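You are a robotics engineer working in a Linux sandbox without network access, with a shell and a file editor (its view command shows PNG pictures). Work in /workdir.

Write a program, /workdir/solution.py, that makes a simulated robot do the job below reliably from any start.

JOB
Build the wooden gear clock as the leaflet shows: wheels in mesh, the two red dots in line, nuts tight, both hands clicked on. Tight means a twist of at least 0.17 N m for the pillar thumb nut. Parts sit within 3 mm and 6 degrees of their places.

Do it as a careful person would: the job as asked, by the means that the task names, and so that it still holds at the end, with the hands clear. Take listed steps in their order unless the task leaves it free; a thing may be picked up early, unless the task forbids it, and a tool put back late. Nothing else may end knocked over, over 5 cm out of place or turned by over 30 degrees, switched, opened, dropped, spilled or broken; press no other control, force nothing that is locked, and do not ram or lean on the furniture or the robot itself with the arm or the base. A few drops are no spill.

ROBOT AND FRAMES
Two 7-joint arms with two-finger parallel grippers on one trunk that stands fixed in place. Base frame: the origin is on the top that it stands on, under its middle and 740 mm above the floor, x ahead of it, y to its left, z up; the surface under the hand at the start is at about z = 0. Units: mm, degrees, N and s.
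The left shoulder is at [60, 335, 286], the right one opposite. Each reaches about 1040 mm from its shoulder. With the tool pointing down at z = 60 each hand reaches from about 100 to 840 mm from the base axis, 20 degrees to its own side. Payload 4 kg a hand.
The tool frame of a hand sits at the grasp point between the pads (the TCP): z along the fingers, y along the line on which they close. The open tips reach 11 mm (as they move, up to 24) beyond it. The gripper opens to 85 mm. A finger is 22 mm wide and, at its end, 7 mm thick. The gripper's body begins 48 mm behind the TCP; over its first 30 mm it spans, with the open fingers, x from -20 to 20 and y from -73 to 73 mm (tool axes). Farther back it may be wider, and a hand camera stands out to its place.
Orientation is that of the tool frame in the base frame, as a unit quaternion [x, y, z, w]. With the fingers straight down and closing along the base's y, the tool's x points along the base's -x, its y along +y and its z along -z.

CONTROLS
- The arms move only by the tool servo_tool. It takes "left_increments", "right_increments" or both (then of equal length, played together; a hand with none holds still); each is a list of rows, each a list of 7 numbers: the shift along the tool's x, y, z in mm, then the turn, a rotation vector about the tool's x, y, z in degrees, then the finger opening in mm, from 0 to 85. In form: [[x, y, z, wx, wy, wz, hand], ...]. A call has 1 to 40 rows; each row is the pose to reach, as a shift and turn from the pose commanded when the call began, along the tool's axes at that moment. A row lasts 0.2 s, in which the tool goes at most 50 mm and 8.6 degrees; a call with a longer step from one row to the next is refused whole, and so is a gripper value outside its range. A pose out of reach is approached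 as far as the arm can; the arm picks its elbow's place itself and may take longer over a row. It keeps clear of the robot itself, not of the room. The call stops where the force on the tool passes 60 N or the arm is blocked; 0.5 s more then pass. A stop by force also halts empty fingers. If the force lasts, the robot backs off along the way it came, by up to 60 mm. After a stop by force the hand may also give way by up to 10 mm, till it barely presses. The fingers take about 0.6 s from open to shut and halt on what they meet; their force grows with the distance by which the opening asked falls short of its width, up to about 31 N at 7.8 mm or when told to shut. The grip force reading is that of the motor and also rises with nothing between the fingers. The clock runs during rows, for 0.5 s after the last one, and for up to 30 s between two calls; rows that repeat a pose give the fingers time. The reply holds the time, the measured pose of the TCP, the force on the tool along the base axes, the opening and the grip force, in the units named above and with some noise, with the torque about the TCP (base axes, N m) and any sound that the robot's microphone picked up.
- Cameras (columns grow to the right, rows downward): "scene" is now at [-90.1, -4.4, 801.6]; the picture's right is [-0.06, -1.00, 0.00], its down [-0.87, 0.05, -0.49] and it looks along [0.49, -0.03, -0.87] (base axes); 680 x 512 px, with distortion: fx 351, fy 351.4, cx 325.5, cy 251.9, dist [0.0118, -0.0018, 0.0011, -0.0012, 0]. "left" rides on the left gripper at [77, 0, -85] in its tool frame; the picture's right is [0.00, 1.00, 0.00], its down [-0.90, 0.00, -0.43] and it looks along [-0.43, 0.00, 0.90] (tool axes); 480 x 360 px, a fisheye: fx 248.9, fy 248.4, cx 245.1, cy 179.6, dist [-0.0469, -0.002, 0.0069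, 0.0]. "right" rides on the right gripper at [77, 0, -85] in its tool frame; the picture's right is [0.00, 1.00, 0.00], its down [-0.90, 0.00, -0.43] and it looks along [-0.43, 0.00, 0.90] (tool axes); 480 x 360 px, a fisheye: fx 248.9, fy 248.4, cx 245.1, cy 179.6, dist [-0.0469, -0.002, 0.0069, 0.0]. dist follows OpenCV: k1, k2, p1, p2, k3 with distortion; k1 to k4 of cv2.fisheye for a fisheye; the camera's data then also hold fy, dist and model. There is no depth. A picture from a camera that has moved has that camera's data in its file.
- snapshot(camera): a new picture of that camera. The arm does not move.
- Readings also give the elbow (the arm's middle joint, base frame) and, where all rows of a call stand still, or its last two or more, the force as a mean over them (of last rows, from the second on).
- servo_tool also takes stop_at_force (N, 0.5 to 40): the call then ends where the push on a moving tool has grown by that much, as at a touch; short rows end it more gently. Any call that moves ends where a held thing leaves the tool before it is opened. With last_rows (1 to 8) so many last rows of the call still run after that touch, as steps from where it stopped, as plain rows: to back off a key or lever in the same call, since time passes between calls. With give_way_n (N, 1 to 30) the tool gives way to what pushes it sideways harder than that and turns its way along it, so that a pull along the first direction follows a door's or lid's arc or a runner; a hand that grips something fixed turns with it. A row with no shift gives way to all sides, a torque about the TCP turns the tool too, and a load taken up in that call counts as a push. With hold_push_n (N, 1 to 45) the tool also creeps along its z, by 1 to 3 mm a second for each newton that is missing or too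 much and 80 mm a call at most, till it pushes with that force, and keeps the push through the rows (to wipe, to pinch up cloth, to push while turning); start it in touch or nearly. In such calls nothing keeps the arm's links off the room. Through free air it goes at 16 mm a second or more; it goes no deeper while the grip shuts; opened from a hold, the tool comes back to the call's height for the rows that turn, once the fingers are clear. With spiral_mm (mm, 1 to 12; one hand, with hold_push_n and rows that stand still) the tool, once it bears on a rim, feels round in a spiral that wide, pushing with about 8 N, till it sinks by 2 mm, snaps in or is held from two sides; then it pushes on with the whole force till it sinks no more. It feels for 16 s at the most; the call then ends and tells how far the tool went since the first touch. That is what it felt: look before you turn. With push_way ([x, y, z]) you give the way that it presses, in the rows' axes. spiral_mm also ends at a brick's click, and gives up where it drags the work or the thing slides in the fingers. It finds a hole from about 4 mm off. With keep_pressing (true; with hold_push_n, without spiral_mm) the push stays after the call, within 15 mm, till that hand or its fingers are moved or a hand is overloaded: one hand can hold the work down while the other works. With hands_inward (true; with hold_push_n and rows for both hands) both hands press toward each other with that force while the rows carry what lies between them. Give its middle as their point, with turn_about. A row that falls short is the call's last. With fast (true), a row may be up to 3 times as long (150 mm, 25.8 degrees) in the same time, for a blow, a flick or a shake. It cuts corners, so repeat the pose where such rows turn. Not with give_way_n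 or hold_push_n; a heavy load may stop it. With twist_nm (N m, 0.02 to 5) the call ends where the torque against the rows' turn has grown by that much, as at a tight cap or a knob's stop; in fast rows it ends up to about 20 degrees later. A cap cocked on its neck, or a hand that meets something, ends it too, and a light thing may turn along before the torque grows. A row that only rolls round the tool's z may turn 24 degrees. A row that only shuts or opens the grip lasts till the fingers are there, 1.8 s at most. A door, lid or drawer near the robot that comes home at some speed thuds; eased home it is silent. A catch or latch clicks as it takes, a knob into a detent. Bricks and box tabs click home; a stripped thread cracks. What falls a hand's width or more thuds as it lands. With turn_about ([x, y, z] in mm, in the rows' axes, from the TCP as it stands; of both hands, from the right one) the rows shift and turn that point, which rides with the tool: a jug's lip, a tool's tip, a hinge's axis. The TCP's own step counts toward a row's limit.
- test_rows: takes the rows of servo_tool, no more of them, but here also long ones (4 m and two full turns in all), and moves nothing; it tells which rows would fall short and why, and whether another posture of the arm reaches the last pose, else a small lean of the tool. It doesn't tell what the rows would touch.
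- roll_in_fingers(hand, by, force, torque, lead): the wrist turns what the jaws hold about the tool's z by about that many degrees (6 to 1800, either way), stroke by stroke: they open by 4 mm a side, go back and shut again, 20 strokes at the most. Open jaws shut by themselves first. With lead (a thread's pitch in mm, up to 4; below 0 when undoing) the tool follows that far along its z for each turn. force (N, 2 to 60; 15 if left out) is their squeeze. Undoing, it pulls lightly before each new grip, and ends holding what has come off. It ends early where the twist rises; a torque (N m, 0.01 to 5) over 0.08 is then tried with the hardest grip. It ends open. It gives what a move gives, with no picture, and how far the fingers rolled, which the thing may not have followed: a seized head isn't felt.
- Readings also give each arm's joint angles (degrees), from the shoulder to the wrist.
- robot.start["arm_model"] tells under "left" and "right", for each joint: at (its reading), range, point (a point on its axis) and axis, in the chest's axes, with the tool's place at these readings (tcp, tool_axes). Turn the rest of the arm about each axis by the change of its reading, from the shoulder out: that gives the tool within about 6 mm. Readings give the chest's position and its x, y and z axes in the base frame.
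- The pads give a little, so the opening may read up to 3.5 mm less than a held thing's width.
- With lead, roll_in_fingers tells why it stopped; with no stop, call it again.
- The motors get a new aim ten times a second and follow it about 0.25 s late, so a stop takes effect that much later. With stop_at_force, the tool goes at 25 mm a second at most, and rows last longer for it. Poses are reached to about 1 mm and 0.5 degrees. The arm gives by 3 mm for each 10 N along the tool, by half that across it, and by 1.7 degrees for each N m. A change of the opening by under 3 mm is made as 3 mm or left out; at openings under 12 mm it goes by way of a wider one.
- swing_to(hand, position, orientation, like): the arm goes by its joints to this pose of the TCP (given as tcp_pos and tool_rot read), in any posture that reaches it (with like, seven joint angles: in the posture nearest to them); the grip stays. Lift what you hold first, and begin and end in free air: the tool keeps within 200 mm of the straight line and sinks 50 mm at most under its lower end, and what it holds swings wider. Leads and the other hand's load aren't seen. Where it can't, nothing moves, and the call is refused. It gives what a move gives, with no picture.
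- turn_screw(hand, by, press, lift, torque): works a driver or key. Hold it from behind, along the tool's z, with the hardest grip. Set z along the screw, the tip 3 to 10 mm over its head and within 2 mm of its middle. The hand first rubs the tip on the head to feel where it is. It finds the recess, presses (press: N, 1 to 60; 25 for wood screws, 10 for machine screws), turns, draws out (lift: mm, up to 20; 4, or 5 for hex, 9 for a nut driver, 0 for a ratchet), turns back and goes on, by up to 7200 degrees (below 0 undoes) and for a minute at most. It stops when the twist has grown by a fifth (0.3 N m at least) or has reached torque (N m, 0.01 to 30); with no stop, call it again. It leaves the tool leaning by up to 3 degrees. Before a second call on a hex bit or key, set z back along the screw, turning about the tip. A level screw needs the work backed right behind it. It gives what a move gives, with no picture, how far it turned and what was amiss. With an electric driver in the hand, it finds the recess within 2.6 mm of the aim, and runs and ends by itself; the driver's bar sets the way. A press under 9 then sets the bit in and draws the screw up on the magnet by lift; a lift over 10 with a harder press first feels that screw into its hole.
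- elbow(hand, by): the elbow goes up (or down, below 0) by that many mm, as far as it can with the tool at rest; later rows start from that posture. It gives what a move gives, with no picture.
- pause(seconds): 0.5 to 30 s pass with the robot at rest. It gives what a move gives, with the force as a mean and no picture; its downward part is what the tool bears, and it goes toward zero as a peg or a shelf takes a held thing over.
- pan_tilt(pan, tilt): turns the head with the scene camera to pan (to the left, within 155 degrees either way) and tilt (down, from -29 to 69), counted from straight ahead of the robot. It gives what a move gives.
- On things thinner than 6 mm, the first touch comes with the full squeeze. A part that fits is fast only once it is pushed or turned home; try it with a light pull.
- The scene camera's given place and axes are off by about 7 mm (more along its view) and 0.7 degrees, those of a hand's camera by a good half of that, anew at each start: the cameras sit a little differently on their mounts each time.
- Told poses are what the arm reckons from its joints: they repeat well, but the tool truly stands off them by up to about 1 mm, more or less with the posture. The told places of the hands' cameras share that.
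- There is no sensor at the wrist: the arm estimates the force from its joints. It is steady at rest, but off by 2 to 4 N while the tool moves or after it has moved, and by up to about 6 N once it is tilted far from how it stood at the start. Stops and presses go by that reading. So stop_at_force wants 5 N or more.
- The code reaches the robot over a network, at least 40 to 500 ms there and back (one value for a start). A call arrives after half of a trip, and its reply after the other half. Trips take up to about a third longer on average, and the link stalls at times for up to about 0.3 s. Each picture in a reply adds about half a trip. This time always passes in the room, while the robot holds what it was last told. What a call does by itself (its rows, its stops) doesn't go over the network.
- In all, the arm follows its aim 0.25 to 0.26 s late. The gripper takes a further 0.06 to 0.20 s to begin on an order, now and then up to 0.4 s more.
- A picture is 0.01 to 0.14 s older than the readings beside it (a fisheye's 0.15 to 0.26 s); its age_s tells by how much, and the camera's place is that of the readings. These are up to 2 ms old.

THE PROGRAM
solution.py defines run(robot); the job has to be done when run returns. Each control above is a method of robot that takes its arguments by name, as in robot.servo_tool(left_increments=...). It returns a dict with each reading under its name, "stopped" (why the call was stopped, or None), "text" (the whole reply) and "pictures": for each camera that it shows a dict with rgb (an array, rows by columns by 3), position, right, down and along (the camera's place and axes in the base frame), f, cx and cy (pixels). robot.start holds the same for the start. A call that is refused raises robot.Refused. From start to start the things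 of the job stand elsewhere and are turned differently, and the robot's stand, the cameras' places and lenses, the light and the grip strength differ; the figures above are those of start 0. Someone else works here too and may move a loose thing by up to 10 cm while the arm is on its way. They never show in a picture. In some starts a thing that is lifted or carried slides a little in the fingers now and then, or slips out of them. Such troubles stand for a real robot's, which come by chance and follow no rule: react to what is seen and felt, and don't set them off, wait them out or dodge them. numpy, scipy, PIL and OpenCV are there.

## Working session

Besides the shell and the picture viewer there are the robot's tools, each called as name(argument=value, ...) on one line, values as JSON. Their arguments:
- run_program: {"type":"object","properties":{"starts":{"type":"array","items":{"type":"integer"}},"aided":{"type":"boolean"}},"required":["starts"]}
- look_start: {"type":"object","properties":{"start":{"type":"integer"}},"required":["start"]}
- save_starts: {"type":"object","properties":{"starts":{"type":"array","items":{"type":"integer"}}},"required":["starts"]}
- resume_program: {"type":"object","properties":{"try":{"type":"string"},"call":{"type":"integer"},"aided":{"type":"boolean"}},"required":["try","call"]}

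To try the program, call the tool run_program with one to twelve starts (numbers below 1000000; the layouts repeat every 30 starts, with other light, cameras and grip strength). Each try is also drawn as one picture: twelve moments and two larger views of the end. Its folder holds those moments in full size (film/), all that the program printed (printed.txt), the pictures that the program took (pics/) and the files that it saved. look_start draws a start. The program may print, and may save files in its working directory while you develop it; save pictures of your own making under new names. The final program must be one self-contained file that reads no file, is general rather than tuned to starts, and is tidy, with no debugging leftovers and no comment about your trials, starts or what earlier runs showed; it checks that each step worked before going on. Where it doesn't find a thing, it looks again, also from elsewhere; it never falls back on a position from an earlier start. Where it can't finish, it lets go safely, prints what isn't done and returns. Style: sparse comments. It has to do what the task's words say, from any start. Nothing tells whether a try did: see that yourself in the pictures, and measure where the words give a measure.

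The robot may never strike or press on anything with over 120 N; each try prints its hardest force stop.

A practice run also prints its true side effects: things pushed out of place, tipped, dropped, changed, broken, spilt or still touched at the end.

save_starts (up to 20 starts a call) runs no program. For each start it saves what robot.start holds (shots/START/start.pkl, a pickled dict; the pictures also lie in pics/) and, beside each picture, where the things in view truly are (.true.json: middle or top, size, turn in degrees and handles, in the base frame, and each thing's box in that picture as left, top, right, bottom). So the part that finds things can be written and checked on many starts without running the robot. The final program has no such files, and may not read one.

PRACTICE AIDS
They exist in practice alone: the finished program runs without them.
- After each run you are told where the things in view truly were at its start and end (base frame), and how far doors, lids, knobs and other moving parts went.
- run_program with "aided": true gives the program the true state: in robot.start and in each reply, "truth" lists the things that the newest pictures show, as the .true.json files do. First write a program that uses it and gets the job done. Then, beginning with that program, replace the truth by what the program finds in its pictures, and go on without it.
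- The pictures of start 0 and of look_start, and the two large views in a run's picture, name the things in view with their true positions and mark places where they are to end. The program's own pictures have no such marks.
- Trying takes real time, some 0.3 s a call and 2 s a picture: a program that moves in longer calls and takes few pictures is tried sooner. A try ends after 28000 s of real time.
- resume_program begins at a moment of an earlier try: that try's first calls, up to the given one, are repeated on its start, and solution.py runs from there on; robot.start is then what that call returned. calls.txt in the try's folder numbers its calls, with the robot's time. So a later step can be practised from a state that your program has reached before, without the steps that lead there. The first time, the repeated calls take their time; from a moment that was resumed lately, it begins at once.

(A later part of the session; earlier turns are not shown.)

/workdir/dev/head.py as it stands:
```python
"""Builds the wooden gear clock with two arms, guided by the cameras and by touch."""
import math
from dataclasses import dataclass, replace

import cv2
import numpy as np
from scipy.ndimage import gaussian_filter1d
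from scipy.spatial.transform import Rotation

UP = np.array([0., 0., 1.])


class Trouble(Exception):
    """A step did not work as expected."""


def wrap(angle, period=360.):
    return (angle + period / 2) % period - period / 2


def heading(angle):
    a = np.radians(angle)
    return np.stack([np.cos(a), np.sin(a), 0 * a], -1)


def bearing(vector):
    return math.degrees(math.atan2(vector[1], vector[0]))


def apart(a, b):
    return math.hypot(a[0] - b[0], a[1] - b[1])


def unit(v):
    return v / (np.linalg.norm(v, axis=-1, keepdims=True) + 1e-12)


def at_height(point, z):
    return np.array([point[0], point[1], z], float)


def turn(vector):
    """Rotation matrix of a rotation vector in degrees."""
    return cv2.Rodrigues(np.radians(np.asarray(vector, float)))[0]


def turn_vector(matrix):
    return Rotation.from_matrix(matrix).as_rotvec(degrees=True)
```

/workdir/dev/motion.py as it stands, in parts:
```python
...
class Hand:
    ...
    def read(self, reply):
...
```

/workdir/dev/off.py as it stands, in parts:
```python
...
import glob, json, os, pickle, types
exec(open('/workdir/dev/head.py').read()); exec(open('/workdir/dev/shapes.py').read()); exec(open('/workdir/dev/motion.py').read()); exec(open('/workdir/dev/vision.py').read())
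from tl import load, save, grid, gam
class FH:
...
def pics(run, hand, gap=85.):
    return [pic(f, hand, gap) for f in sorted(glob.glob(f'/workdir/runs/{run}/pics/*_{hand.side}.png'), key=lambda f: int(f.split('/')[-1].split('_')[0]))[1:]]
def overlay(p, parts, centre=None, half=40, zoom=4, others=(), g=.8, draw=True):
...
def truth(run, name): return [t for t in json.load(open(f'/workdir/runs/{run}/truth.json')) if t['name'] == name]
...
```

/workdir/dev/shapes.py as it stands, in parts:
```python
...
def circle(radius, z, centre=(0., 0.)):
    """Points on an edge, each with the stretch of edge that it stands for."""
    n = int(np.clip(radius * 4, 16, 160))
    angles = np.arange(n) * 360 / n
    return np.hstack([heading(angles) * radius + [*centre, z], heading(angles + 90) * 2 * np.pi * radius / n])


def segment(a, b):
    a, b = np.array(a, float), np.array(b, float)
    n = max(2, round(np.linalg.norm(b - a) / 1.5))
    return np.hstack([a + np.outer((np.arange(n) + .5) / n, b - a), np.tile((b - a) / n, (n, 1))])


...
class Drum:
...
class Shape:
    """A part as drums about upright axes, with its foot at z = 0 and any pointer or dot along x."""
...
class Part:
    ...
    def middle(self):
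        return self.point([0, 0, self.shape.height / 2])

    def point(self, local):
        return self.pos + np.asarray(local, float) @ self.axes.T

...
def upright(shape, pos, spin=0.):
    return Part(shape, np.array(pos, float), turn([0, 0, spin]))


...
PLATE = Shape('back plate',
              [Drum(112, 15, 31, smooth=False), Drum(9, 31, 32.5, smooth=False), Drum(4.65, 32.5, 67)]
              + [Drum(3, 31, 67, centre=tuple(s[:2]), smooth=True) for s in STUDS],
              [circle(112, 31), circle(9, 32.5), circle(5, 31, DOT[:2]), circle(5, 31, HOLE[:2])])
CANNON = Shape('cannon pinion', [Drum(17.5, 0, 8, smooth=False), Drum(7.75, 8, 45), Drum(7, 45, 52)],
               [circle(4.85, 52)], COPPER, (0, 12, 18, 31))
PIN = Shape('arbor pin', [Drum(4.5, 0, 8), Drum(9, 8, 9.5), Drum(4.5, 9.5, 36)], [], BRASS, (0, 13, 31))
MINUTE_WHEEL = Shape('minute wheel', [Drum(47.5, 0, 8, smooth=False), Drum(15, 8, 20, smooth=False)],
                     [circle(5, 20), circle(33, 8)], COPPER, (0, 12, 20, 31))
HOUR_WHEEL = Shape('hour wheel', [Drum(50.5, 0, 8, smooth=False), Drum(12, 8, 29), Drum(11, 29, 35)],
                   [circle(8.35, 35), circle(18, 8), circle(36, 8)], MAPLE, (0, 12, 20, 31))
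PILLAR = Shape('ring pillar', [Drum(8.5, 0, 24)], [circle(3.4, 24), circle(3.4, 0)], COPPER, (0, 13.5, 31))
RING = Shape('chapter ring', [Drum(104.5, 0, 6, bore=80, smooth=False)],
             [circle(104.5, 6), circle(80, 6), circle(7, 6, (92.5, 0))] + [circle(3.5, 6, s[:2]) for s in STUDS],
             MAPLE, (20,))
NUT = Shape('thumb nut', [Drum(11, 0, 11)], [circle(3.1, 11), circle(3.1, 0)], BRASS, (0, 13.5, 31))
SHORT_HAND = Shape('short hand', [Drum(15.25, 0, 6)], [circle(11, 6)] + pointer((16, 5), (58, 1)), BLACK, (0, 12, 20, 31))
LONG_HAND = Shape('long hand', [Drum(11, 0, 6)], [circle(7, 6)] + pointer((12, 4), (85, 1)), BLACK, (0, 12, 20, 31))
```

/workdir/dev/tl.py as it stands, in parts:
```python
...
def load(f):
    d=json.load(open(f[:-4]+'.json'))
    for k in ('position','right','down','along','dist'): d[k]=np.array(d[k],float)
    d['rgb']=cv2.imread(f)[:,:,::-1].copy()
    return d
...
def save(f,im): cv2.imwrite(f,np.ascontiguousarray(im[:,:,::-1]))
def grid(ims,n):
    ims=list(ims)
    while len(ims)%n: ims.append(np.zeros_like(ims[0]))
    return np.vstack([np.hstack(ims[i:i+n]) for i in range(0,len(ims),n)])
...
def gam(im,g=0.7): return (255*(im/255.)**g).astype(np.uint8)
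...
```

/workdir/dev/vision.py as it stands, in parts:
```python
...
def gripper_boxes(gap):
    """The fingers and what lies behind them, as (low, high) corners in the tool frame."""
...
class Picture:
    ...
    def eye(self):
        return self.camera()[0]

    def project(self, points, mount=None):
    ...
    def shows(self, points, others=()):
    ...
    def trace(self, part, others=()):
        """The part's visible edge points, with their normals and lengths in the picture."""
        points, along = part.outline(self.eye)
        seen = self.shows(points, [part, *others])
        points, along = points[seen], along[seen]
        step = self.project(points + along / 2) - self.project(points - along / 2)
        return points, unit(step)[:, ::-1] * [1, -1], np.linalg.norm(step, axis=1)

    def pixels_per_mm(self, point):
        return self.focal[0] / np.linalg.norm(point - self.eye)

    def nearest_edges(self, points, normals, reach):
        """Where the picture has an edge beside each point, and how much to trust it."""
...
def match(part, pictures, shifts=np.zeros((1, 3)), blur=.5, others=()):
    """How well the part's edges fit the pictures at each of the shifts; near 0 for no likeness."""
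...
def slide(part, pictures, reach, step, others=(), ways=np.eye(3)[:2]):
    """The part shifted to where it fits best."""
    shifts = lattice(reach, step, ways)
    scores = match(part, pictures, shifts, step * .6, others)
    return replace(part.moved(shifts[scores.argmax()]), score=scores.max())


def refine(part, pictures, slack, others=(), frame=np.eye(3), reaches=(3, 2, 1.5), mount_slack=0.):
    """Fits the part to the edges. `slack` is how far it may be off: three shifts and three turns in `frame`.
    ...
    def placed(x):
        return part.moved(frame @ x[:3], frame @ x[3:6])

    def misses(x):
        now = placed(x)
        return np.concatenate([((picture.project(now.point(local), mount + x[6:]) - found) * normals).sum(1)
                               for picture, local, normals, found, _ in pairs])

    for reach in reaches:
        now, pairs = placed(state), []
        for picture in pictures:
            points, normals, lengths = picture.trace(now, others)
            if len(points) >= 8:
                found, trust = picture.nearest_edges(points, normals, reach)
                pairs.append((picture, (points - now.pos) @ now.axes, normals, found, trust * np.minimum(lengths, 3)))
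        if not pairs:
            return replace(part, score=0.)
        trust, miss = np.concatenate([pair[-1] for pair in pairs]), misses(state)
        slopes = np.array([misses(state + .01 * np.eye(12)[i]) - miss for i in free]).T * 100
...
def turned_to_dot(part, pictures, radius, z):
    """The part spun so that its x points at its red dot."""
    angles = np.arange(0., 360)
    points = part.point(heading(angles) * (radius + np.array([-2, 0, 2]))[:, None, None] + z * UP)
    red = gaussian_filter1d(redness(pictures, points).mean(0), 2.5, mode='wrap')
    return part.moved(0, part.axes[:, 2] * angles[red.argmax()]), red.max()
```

View /workdir/v/a.png

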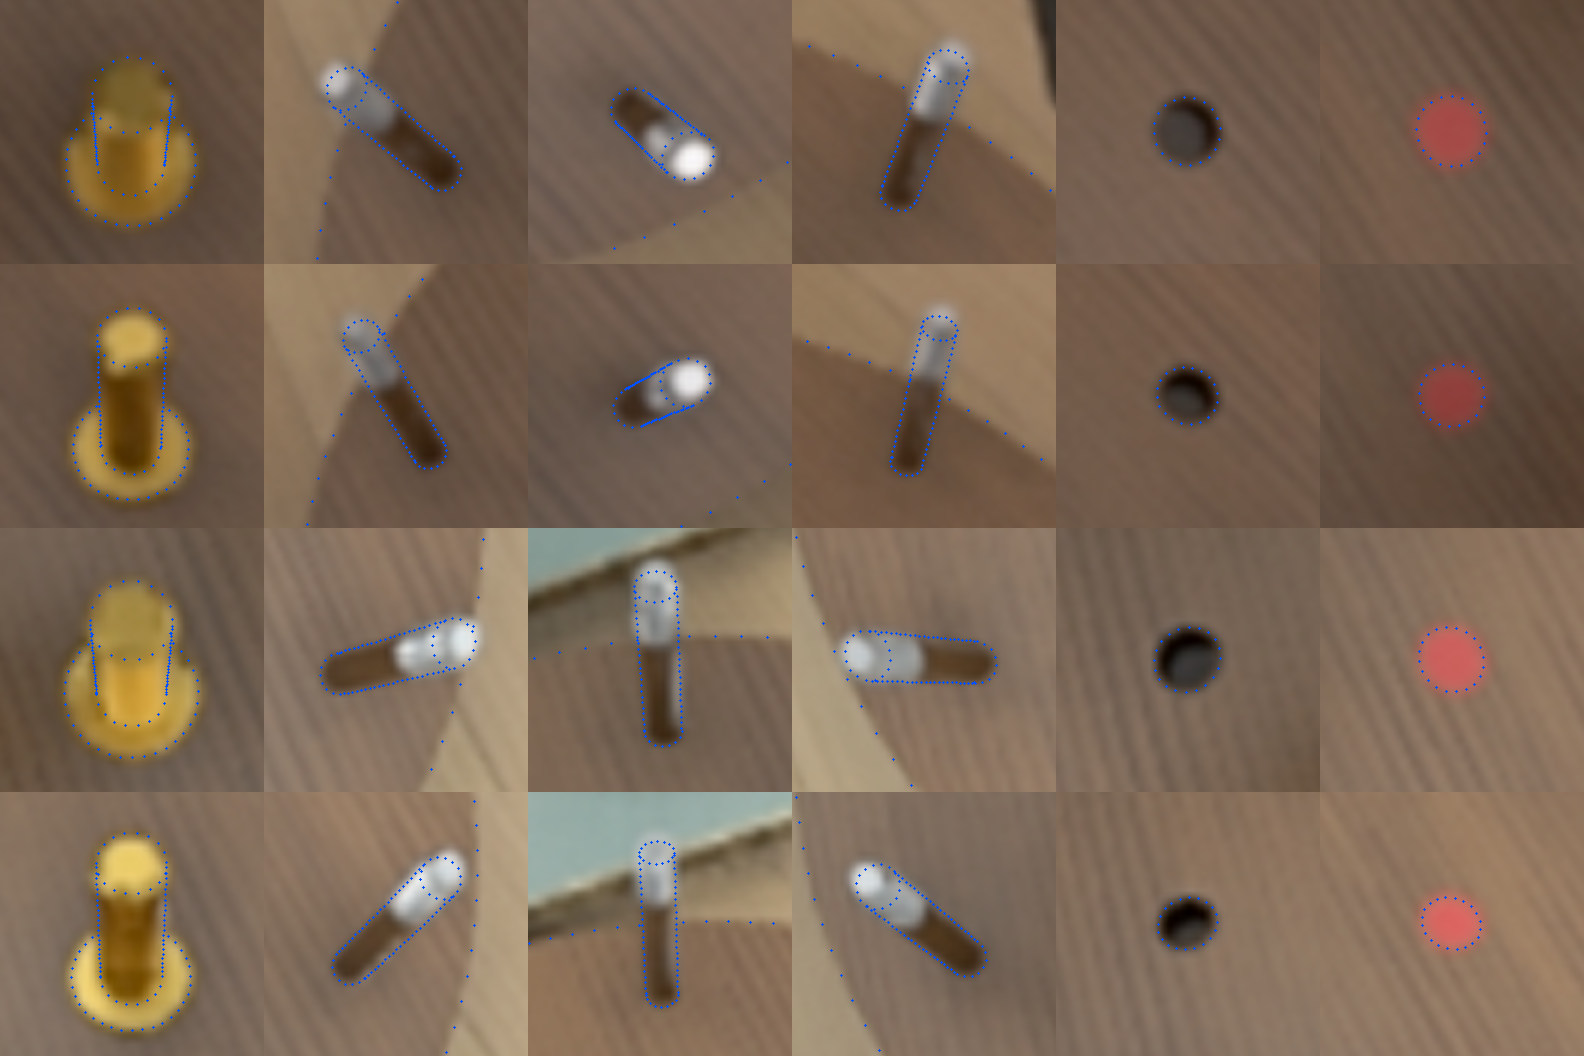

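```bash
cd /workdir/dev && cat > t2.py <<'E'
from off import *
MS=pickle.load(open('ms.pkl','rb')); ims=[]
def boxes(p,zoom,c,hx,hy,sel=None):
    M=np.array([[zoom,0,zoom*(hx-c[0])],[0,zoom,zoom*(hy-c[1])]],float)
    im=cv2.warpAffine(gam(p.rgb,.55),M,(int(2*hx*zoom),int(2*hy*zoom)),flags=cv2.INTER_CUBIC)
    pos,A,g=p.tool
    B=gripper_boxes(g)
    for b in (B if sel is None else B[sel]):
        for ax in range(3):
            for i in (0,1):
                for j in (0,1):
                    o=[k for k in range(3) if k!=ax]; q=np.zeros((14,3)); q[:,ax]=np.linspace(b[0,ax],b[1,ax],14); q[:,o[0]]=b[i,o[0]]; q[:,o[1]]=b[j,o[1]]
                    for u,v in p.project(pos+q@A.T)@M[:,:2].T+M[:,2]:
                        if abs(u)<1e4 and abs(v)<1e4: cv2.circle(im,(int(round(u)),int(round(v))),1,(255,0,0),-1)
    return np.ascontiguousarray(im[::-1,::-1])
for (run,side),m in MS.items():
    H=FH(side); H.mount=m[0]; p=pics(run,H)[0]; pos,A,g=p.tool
    ims.append(boxes(p,3.3,p.project(pos+A@[0,45,-8]),40,48,[0,4]))
a=grid(ims,6)
H=FH('left'); H.mount=MS['015_start4','left'][0]; p=pics('015_start4',H)[0]
b=boxes(p,3.3,[240,280],240,80)
save('../v/a.png',np.vstack([a[:,:b.shape[1]],b[:,:a.shape[1]]]))
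E
OMP_NUM_THREADS=1 python3 t2.py
```

```text
(no output)
```

View /workdir/v/a.png

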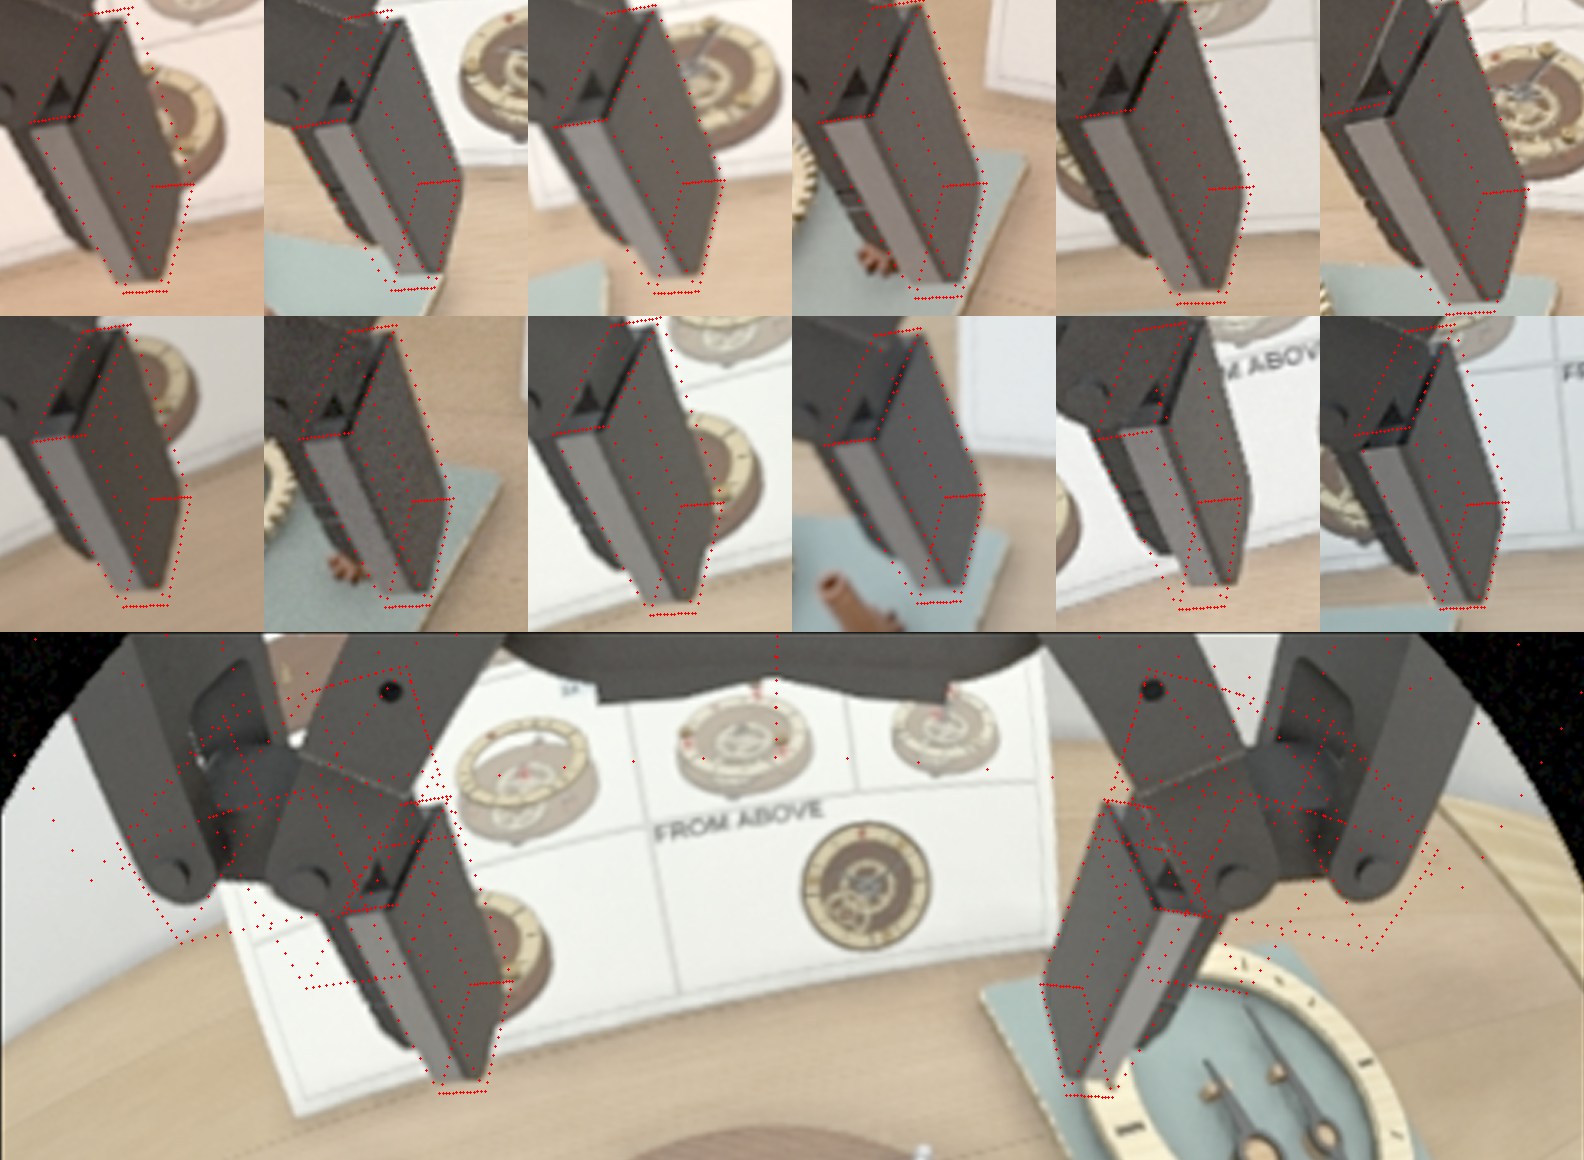

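```bash
cd /workdir/dev && cat > t3.py <<'E'
from off import *
MS=pickle.load(open('ms.pkl','rb'))
E=[('outer',[11,50,-22],[11,50,5],[0,1,0]),('inner',[11,43.5,-23],[11,43.5,5],[0,1,0]),('top',[11,44.5,-26.5],[11,49,-26.5],[0,0,1]),('tip',[11,44,9],[11,48,9],[0,0,1]),('bottom',[-8,42.6,10],[7,42.6,10],[0,0,1]),('back',[-11,42.6,-15],[-11,42.6,6],[0,1,0])]
R=[]
for (run,side),m in MS.items():
    H=FH(side); H.mount=m[0]; row=[]
    for name,a,b,d in E:
        for s in (1,-1):
            v=[]
            for p in pics(run,H)[:6]:
                pos,A,g=p.tool; e=segment(np.array(a)*[1,s,1],np.array(b)*[1,s,1]); P=pos+e[:,:3]@A.T; T=e[:,3:]@A.T
                n=unit(p.project(P+T)-p.project(P))[:,::-1]*[1,-1]; f,t=p.nearest_edges(P,n,3.5)
                k=((p.project(P+A@(np.array(d)*[1,s,1]))-p.project(P))*n).sum(1)
                v+=list((((f-p.project(P))*n).sum(1)/k)[t>.3])
            row.append(np.median(v))
    R.append(row); print(run,side,np.array(row))
print(np.median(R,0))
E
OMP_NUM_THREADS=1 python3 t3.py
```

```text
015_start1 left [ 0.67 -1.63  1.74 -0.28  0.58 -0.47 -0.66 -2.09 -1.22  2.33  1.45 -0.87]
015_start1 right [ 0.73  0.24 -1.    1.46  0.11 -1.07 -2.01  0.96  4.21  0.48 -1.67  1.31]
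015_start15 left [-0.99 -0.14  0.27  1.08 -0.66 -0.17 -2.22 -1.9   0.67 -0.64 -0.15  0.73]
015_start15 right [-0.58 -0.92  0.73  0.45 -0.29 -0.56 -1.74 -2.17  0.3   0.65  0.31 -0.1 ]
015_start20 left [-0.19 -1.08  1.08  0.36  0.03 -0.58 -1.1  -2.28 -0.12  0.77  0.68 -0.31]
015_start20 right [ 0.32  1.5  -0.01 -0.04  1.19  1.09 -0.44 -0.69  2.86  2.94 -0.31 -0.45]
015_start25 left [ 0.17 -0.5   1.38  0.69 -0.97 -0.94 -2.4  -2.42 -1.62 -0.3   0.8   0.26]
015_start25 right [-0.23 -0.82  1.06  0.46  0.2   0.36 -1.58 -0.69  0.09  1.52  0.47  0.03]
015_start4 left [ 0.15 -1.16  1.35  0.25  0.18 -0.47 -0.92 -2.04 -0.48  1.1   0.94 -0.36]
015_start4 right [-1.11  0.53  0.09  1.58 -0.29  1.12 -1.97  0.01  1.56 -0.83 -0.42  1.31]
015_start5 left [ 0.54 -1.89 -1.82 -1.04 -0.44  0.34  0.4   1.65 -3.44 -3.66 -1.32  0.18]
015_start5 right [ 0.34 -0.89  1.59  0.46 -1.16  1.65  0.96  0.35  0.87  3.01  0.99 -0.24]
[ 0.16 -0.86  0.9   0.45 -0.13 -0.32 -1.34 -1.3   0.19  0.71  0.39 -0.04]
```

```bash
cd /workdir/dev && python3 - <<'E'
import re
s=open('vision.py').read()
s=s.replace("""        seen = self.shows(points, [part, *others])
""","""        seen = self.shows(points, [part, *others]) | (part.shape is PADS)
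""")
s=s.replace("""        now = placed(x)
        return np.concatenate([((picture.project(now.point(local), mount + x[6:]) - found) * normals).sum(1)
                               for picture, local, normals, found, _ in pairs])

    for reach in reaches:
        now, pairs = placed(state), []
        for picture in pictures:
            points, normals, lengths = picture.trace(now, others)
            if len(points) >= 8:
                found, trust = picture.nearest_edges(points, normals, reach)
                pairs.append((picture, (points - now.pos) @ now.axes, normals, found, trust * np.minimum(lengths, 3)))
""","""        now = placed(x)
        return np.concatenate([((picture.project((pads or now).point(local), mount + x[6:]) - found) * normals).sum(1)
                               for picture, pads, local, normals, found, _ in pairs])

    for reach in reaches:
        pairs = []
        for picture in pictures:
            for pads in [None, picture.pads()] if slack[6:].any() else [None]:
                now = pads or placed(state)
                points, normals, lengths = picture.trace(now, others)
                if len(points) >= 8:
                    found, trust = picture.nearest_edges(points, normals, 1.5 if pads else reach)
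                    pairs.append((picture, pads, (points - now.pos) @ now.axes, normals, found, trust * lengths.clip(0, 3)))
""")
s=s.replace("""    def pixels_per_mm(""","""    def pads(self):
        return Part(PADS, *self.tool[:2])

    def pixels_per_mm(""")
open('vision.py','w').write(s)
s=open('shapes.py').read()
s+="""PAD_EDGES = [([11, 49.6, -22], [11, 49.6, 4]), ([11, 44.2, -23], [11, 44.2, 4]), ([11, 45, -26.7], [11, 49, -26.7]),
             ([11, 44, 7.6], [11, 48, 7.6]), ([-8, 42.6, 10.4], [6, 42.6, 10.4]), ([-11, 42.8, -15], [-11, 42.8, 6])]
PADS = Shape('open finger pads', [Drum(0, 0, 0, smooth=False)],
             [segment(*np.multiply(ends, [1, side, 1])) for ends in PAD_EDGES for side in (1, -1)])
"""
open('shapes.py','w').write(s)
E
cat > t3.py <<'E'
from off import *
import off
MS=pickle.load(open('ms.pkl','rb'))
D=[1,1,2,2,2,1]
data={k:(FH(k[1]),) for k in MS}
data={k:(h[0],pics(k[0],h[0])[:5]) for k,h in data.items()}
for it in range(4):
    R=[];Q=[]
    PADS.edges=np.vstack([segment(*np.multiply(ends,[1,s,1])) for ends in PAD_EDGES for s in (1,-1)])
    for k,(H,P) in data.items():
        H.mount=MS[k][0].copy(); p=P[0]
        f=slide(p.pads(),[p],4,.5,ways=p.tool[1].T[:2]); f=refine(f,[p],[3,3,3,.7,.7,.7],frame=p.tool[1],reaches=(2,1.5,1.5,1))
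        sh=p.tool[1].T@(f.pos-p.tool[0]); ro=turn_vector(p.tool[1].T@f.axes); Q.append(np.r_[sh,ro]); row=[]
        for ends,d in zip(PAD_EDGES,D):
            v=[]
            for s in (1,-1):
              for q in P:
                A=q.tool[1]@turn(ro); e=segment(*np.multiply(ends,[1,s,1])); X=q.tool[0]+q.tool[1]@sh+e[:,:3]@A.T; T=e[:,3:]@A.T
                n=unit(q.project(X+T)-q.project(X))[:,::-1]*[1,-1]; fo,t=q.nearest_edges(X,n,2)
                kk=((q.project(X+A@(np.eye(3)[d]*[1,s,1]))-q.project(X))*n).sum(1)
                v+=list((((fo-q.project(X))*n).sum(1)/kk)[t>.2])
            row.append(np.median(v))
        R.append(row)
        if it==3: print(k,'%.2f'%f.score,Q[-1],np.array(row))
    m=np.median(R,0); q=np.median(Q,0); print(it,m,q)
    if it<3:
        PAD_EDGES[:]=[tuple(np.array(e,float)+np.eye(3)[d]*v for e in ends) for ends,d,v in zip(PAD_EDGES,D,m)]
print(np.array(PAD_EDGES).reshape(-1,6))
E
OMP_NUM_THREADS=1 python3 t3.py
```

```text
0 [-0.15  0.07  0.03 -0.12  0.01  0.04] [ 0.    0.13 -0.02 -0.05 -0.14 -0.02]
1 [-0.    0.    0.01 -0.02  0.01 -0.  ] [ 0.02  0.12 -0.03 -0.06 -0.09 -0.02]
2 [-0.   -0.    0.01 -0.01  0.01 -0.  ] [ 0.03  0.12 -0.03 -0.06 -0.07 -0.03]
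('015_start1', 'left') 0.83 [ 0.03  0.88  0.1   0.15 -0.1  -0.54] [-0.   -0.03  0.01  0.08 -0.08  0.04]
('015_start1', 'right') 0.86 [-0.68 -0.83  2.1  -0.19  0.13  1.15] [-0.03 -0.    0.02 -0.09  0.06 -0.02]
('015_start15', 'left') 0.81 [-0.09 -0.36 -0.34 -0.12 -0.21  0.11] [ 0.02 -0.05  0.02  0.11 -0.02  0.1 ]
('015_start15', 'right') 0.85 [-0.24  0.06 -0.04 -0.04  0.02 -0.23] [-0.   -0.   -0.   -0.01  0.08 -0.  ]
('015_start20', 'left') 0.90 [-0.05  0.17 -0.1  -0.08 -0.02 -0.53] [-0.03  0.   -0.01  0.01  0.   -0.  ]
('015_start20', 'right') 0.89 [-1.07 -0.08  2.15  0.06  0.28 -0.32] [-0.03  0.03  0.21  0.08  0.34 -0.02]
('015_start25', 'left') 0.82 [ 0.44  0.37 -1.38  0.19 -0.22  0.18] [ 0.03 -0.03  0.01 -0.05 -0.02  0.07]
('015_start25', 'right') 0.87 [0.03 0.39 0.38 0.17 0.02 0.31] [ 0.   -0.03 -0.02 -0.03  0.02 -0.  ]
('015_start4', 'left') 0.82 [ 0.05  0.45 -0.06  0.12 -0.02 -0.36] [ 0.    0.01 -0.01  0.04 -0.03  0.03]
('015_start4', 'right') 0.83 [ 0.29 -0.51  0.14 -0.11 -0.14  0.71] [ 0.04 -0.1   0.03  0.08 -0.05  0.08]
('015_start5', 'left') 0.89 [ 0.49 -2.5  -0.04 -0.62 -0.18  1.84] [-0.02  0.01  0.02 -0.09  0.01 -0.  ]
('015_start5', 'right') 0.90 [ 0.38  0.54  1.61  0.15 -0.16 -0.17] [-0.02  0.02 -0.01  0.07  0.01 -0.04]
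3 [-0.   -0.    0.01  0.02  0.01 -0.  ] [ 0.03  0.12  0.03  0.01 -0.06 -0.03]
[[ 11.    49.45 -22.    11.    49.45   4.  ]
 [ 11.    44.27 -23.    11.    44.27   4.  ]
 [ 11.    45.   -26.65  11.    49.   -26.65]
 [ 11.    44.     7.45  11.    48.     7.45]
 [ -8.    42.6   10.43   6.    42.6   10.43]
 [-11.    42.83 -15.   -11.    42.83   6.  ]]
```

```bash
cd /workdir/dev && python3 - <<'E'
s=open('shapes.py').read()
s=s[:s.index('PAD_EDGES =')]+"""PAD_EDGES = [([11, 49.45, -22], [11, 49.45, 4]), ([11, 44.27, -23], [11, 44.27, 4]),
             ([11, 45, -26.65], [11, 49, -26.65]), ([11, 44, 7.45], [11, 48, 7.45]),
             ([-8, 42.6, 10.43], [6, 42.6, 10.43]), ([-11, 42.83, -15], [-11, 42.83, 6])]
PADS = Shape('open finger pads', [Drum(0, 0, 0, smooth=False)],
             [segment(*np.multiply(ends, [1, side, 1])) for ends in PAD_EDGES for side in (1, -1)])
"""
s=s.replace("Drum(3, 31, 67, centre=tuple(s[:2]), smooth=True)","Drum(3, 31, 69, centre=tuple(s[:2]))")
open('shapes.py','w').write(s)
s=open('vision.py').read()
s+='''

MOUNT_SLACK = (4, 4, 4, .6, .6, .6)


def seat_camera(picture):
    """Finds how the camera sits on the hand from where it sees the open fingers."""
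    hand, axes = picture.hand, picture.told[1]
    pads = picture.pads()
    for reach, step in ((16, 2), (2, .5)):
        pads = slide(pads, [picture], reach, step, ways=axes.T)
    hand.mount = hand.mount - np.r_[(pads.pos - picture.pads().pos) @ axes, 0, 0, 0]
    return refine(picture.pads(), [picture], np.zeros(6), reaches=(2.5, 2, 1.5, 1.5), mount_slack=MOUNT_SLACK).score
'''
open('vision.py','w').write(s)
E
cat > t1.py <<'E'
from off import *
import time
MS={}; ims=[]
for run in sorted(os.path.basename(d) for d in glob.glob('../runs/015_*')):
  for side in ('left','right'):
    H=FH(side); P=pics(run,H)[:5]; t=truth(run,'walnut back plate')[0]; t0=time.time()
    sp=seat_camera(P[0]); m0=H.mount.copy()
    pl=upright(PLATE,[t['centre'][0]+9,t['centre'][1]-12,0])
    pl=slide(pl,P[:1],30,3); pl=refine(pl,P[:1],[5,5,8,0,0,0],reaches=(6,4,2)); s0=pl.score
    pl,red=turned_to_dot(pl,P[:1],66,31)
    pl=refine(pl,P[:1],[5,5,8,1,1,4],reaches=(4,3,2))
    pl=refine(pl,P,[5,5,5,.5,.5,3],reaches=(7,5,3,2,1.5,1.5),mount_slack=MOUNT_SLACK)
    print(run,side,'%.2f %.2f'%(sp,s0),pl.pos-[*t['centre'][:2],0],'spin %.1f tilt %.2f'%(wrap(pl.spin-t['yaw']-90),pl.tilt),H.mount,m0-H.mount,np.array([match(pl,[p])[0] for p in P]),'%.1fs'%(time.time()-t0))
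    MS[run,side]=H.mount,pl.pos,pl.axes
pickle.dump(MS,open('ms.pkl','wb'))
E
OMP_NUM_THREADS=1 python3 t1.py
cat > t4.py <<'E'
from off import *
import sys
MS=pickle.load(open('ms.pkl','rb')); ims=[]
NM={'cannon':(CANNON,'cannon pinion',36),'pin':(PIN,'brass arbor pin',28),'minute':(MINUTE_WHEEL,'minute wheel',55),'hour':(HOUR_WHEEL,'hour wheel',58),'pillar':(PILLAR,'ring pillar',22),'nut':(NUT,'pillar thumb nut',20),'short':(SHORT_HAND,'short black pointer',60),'long':(LONG_HAND,'long black pointer',70),'ring':(RING,'chapter ring',120)}
for key in sys.argv[1:]:
  sh,name,w=NM[key]; side='left' if key in('cannon','pin','minute','hour') else 'right'
  for run in ('015_start1','015_start25'):
    H=FH(side); H.mount,pp,pa=MS[run,side]; P=pics(run,H); t=truth(run,name)[0]
    q=upright(sh,[*t['centre'][:2],t['foot_top_z'][0]],t['yaw']+90)
    if key in('short','long'): q.pos=q.pos-q.axes[:,0]*(17.5 if key=='short' else 32.5)
    V=sorted([p for p in P if p.shows(q.middle[None])[0]],key=lambda p:np.linalg.norm(p.eye-q.middle))[:3]
    q0=q; q=slide(q,V,4,.5); q=refine(q,V,[2,2,2,0,0,3 if key in('short','long','ring') else 0]); print(key,run,q.pos-q0.pos,pp[2].round(1),'%.2f'%q.score)
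    for p in V[:2]:
        h=w*p.pixels_per_mm(q.middle); ims.append(cv2.resize(overlay(p,[q],None,h,240/h),(480,480)))
save('../v/a.png',grid(ims,4))
E
OMP_NUM_THREADS=1 python3 t4.py cannon minute hour
```

```text
015_start1 left 0.83 0.58 [-1.85 -0.25 -1.41] spin 0.1 tilt 0.08 [-2.82 -0.84 -2.9  -0.29 -0.12  0.08] [ 0.28  0.29 -0.08  0.17 -0.13  0.05] [0.74 0.76 0.76 0.81 0.79] 0.5s
015_start1 right 0.86 0.59 [ 0.47  0.07 -1.03] spin -0.0 tilt 0.22 [-5.06  0.19 -6.33  0.04  0.34 -0.12] [ 0.06 -0.02 -0.03 -0.03 -0.03 -0.03] [0.75 0.77 0.81 0.81 0.72] 0.5s
015_start15 left 0.80 0.57 [ 2.33 -1.43 -0.77] spin -0.4 tilt 0.16 [-2.33  2.69 -1.11  0.18  0.44  0.11] [ 0.32  0.34 -0.06  0.22 -0.12  0.08] [0.74 0.76 0.79 0.78 0.76] 0.5s
015_start15 right 0.85 0.58 [ 0.25  0.38 -0.44] spin -0.4 tilt 0.25 [ 2.14  1.86  1.08  0.03 -0.44  0.19] [ 0.13  0.08  0.01  0.05 -0.06  0.02] [0.76 0.79 0.81 0.79 0.78] 0.5s
015_start20 left 0.90 0.62 [-0.05  1.36 -0.42] spin 0.5 tilt 0.08 [ 3.04  1.7   5.54 -0.22  0.46 -0.42] [ 0.51  0.11  0.01  0.06 -0.22  0.09] [0.75 0.78 0.8  0.79 0.8 ] 0.5s
015_start20 right 0.89 0.60 [ 1.    0.58 -0.84] spin 0.7 tilt 0.32 [-1.35  1.16 11.98 -0.14  0.19 -0.05] [ 0.36 -0.12 -0.02 -0.1  -0.18  0.05] [0.7  0.75 0.79 0.76 0.8 ] 0.5s
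015_start25 left 0.82 0.59 [-1.57 -0.47 -0.83] spin 0.1 tilt 0.04 [-0.38  1.58 -3.74  0.22  0.49 -0.13] [-0.08  0.2  -0.02  0.12  0.03 -0.02] [0.76 0.79 0.78 0.78 0.71] 0.5s
015_start25 right 0.87 0.55 [ 0.28  0.74 -0.84] spin 0.1 tilt 0.02 [ 0.84 -0.15 -5.92 -0.24  0.06 -0.22] [-0.19 -0.01 -0.   -0.01  0.06 -0.05] [0.71 0.73 0.79 0.76 0.74] 0.5s
015_start4 left 0.82 0.59 [-0.94 -1.15 -0.76] spin 0.2 tilt 0.17 [-0.35 -1.42  2.08 -0.11  0.09  0.03] [ 0.04  0.03 -0.04  0.02 -0.02  0.02] [0.76 0.77 0.8  0.8  0.78] 0.5s
015_start4 right 0.83 0.55 [-0.18  1.34 -0.81] spin 0.2 tilt 0.13 [-4.09  2.83 -7.14  0.13  0.75 -0.7 ] [ 0.12  0.1  -0.02  0.06 -0.05  0.01] [0.72 0.77 0.78 0.79 0.77] 0.5s
015_start5 left 0.89 0.60 [-0.4  -0.84 -0.08] spin -0.2 tilt 0.07 [ 9.31 -0.24 -5.49  0.11 -0.32  0.1 ] [-0.1   0.13 -0.04  0.08  0.05  0.02] [0.76 0.78 0.81 0.8  0.59] 0.5s
015_start5 right 0.90 0.59 [ 0.45 -0.09 -0.37] spin -0.4 tilt 0.18 [ 2.4  -1.95 -5.67 -0.02  0.22 -0.08] [ 0.02  0.11 -0.05  0.05 -0.02 -0.  ] [0.76 0.66 0.81 0.84 0.79] 0.5s
cannon 015_start1 [-2.38  0.7  -0.69] -1.4 0.53
cannon 015_start25 [-1.19 -0.73 -0.97] -0.8 0.55
minute 015_start1 [-2.03 -0.47 -0.79] -1.4 0.67
minute 015_start25 [-1.59 -0.74 -0.69] -0.8 0.69
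hour 015_start1 [-2.72 -0.17 -0.93] -1.4 0.59
hour 015_start25 [-1.91 -0.98 -0.89] -0.8 0.58
```

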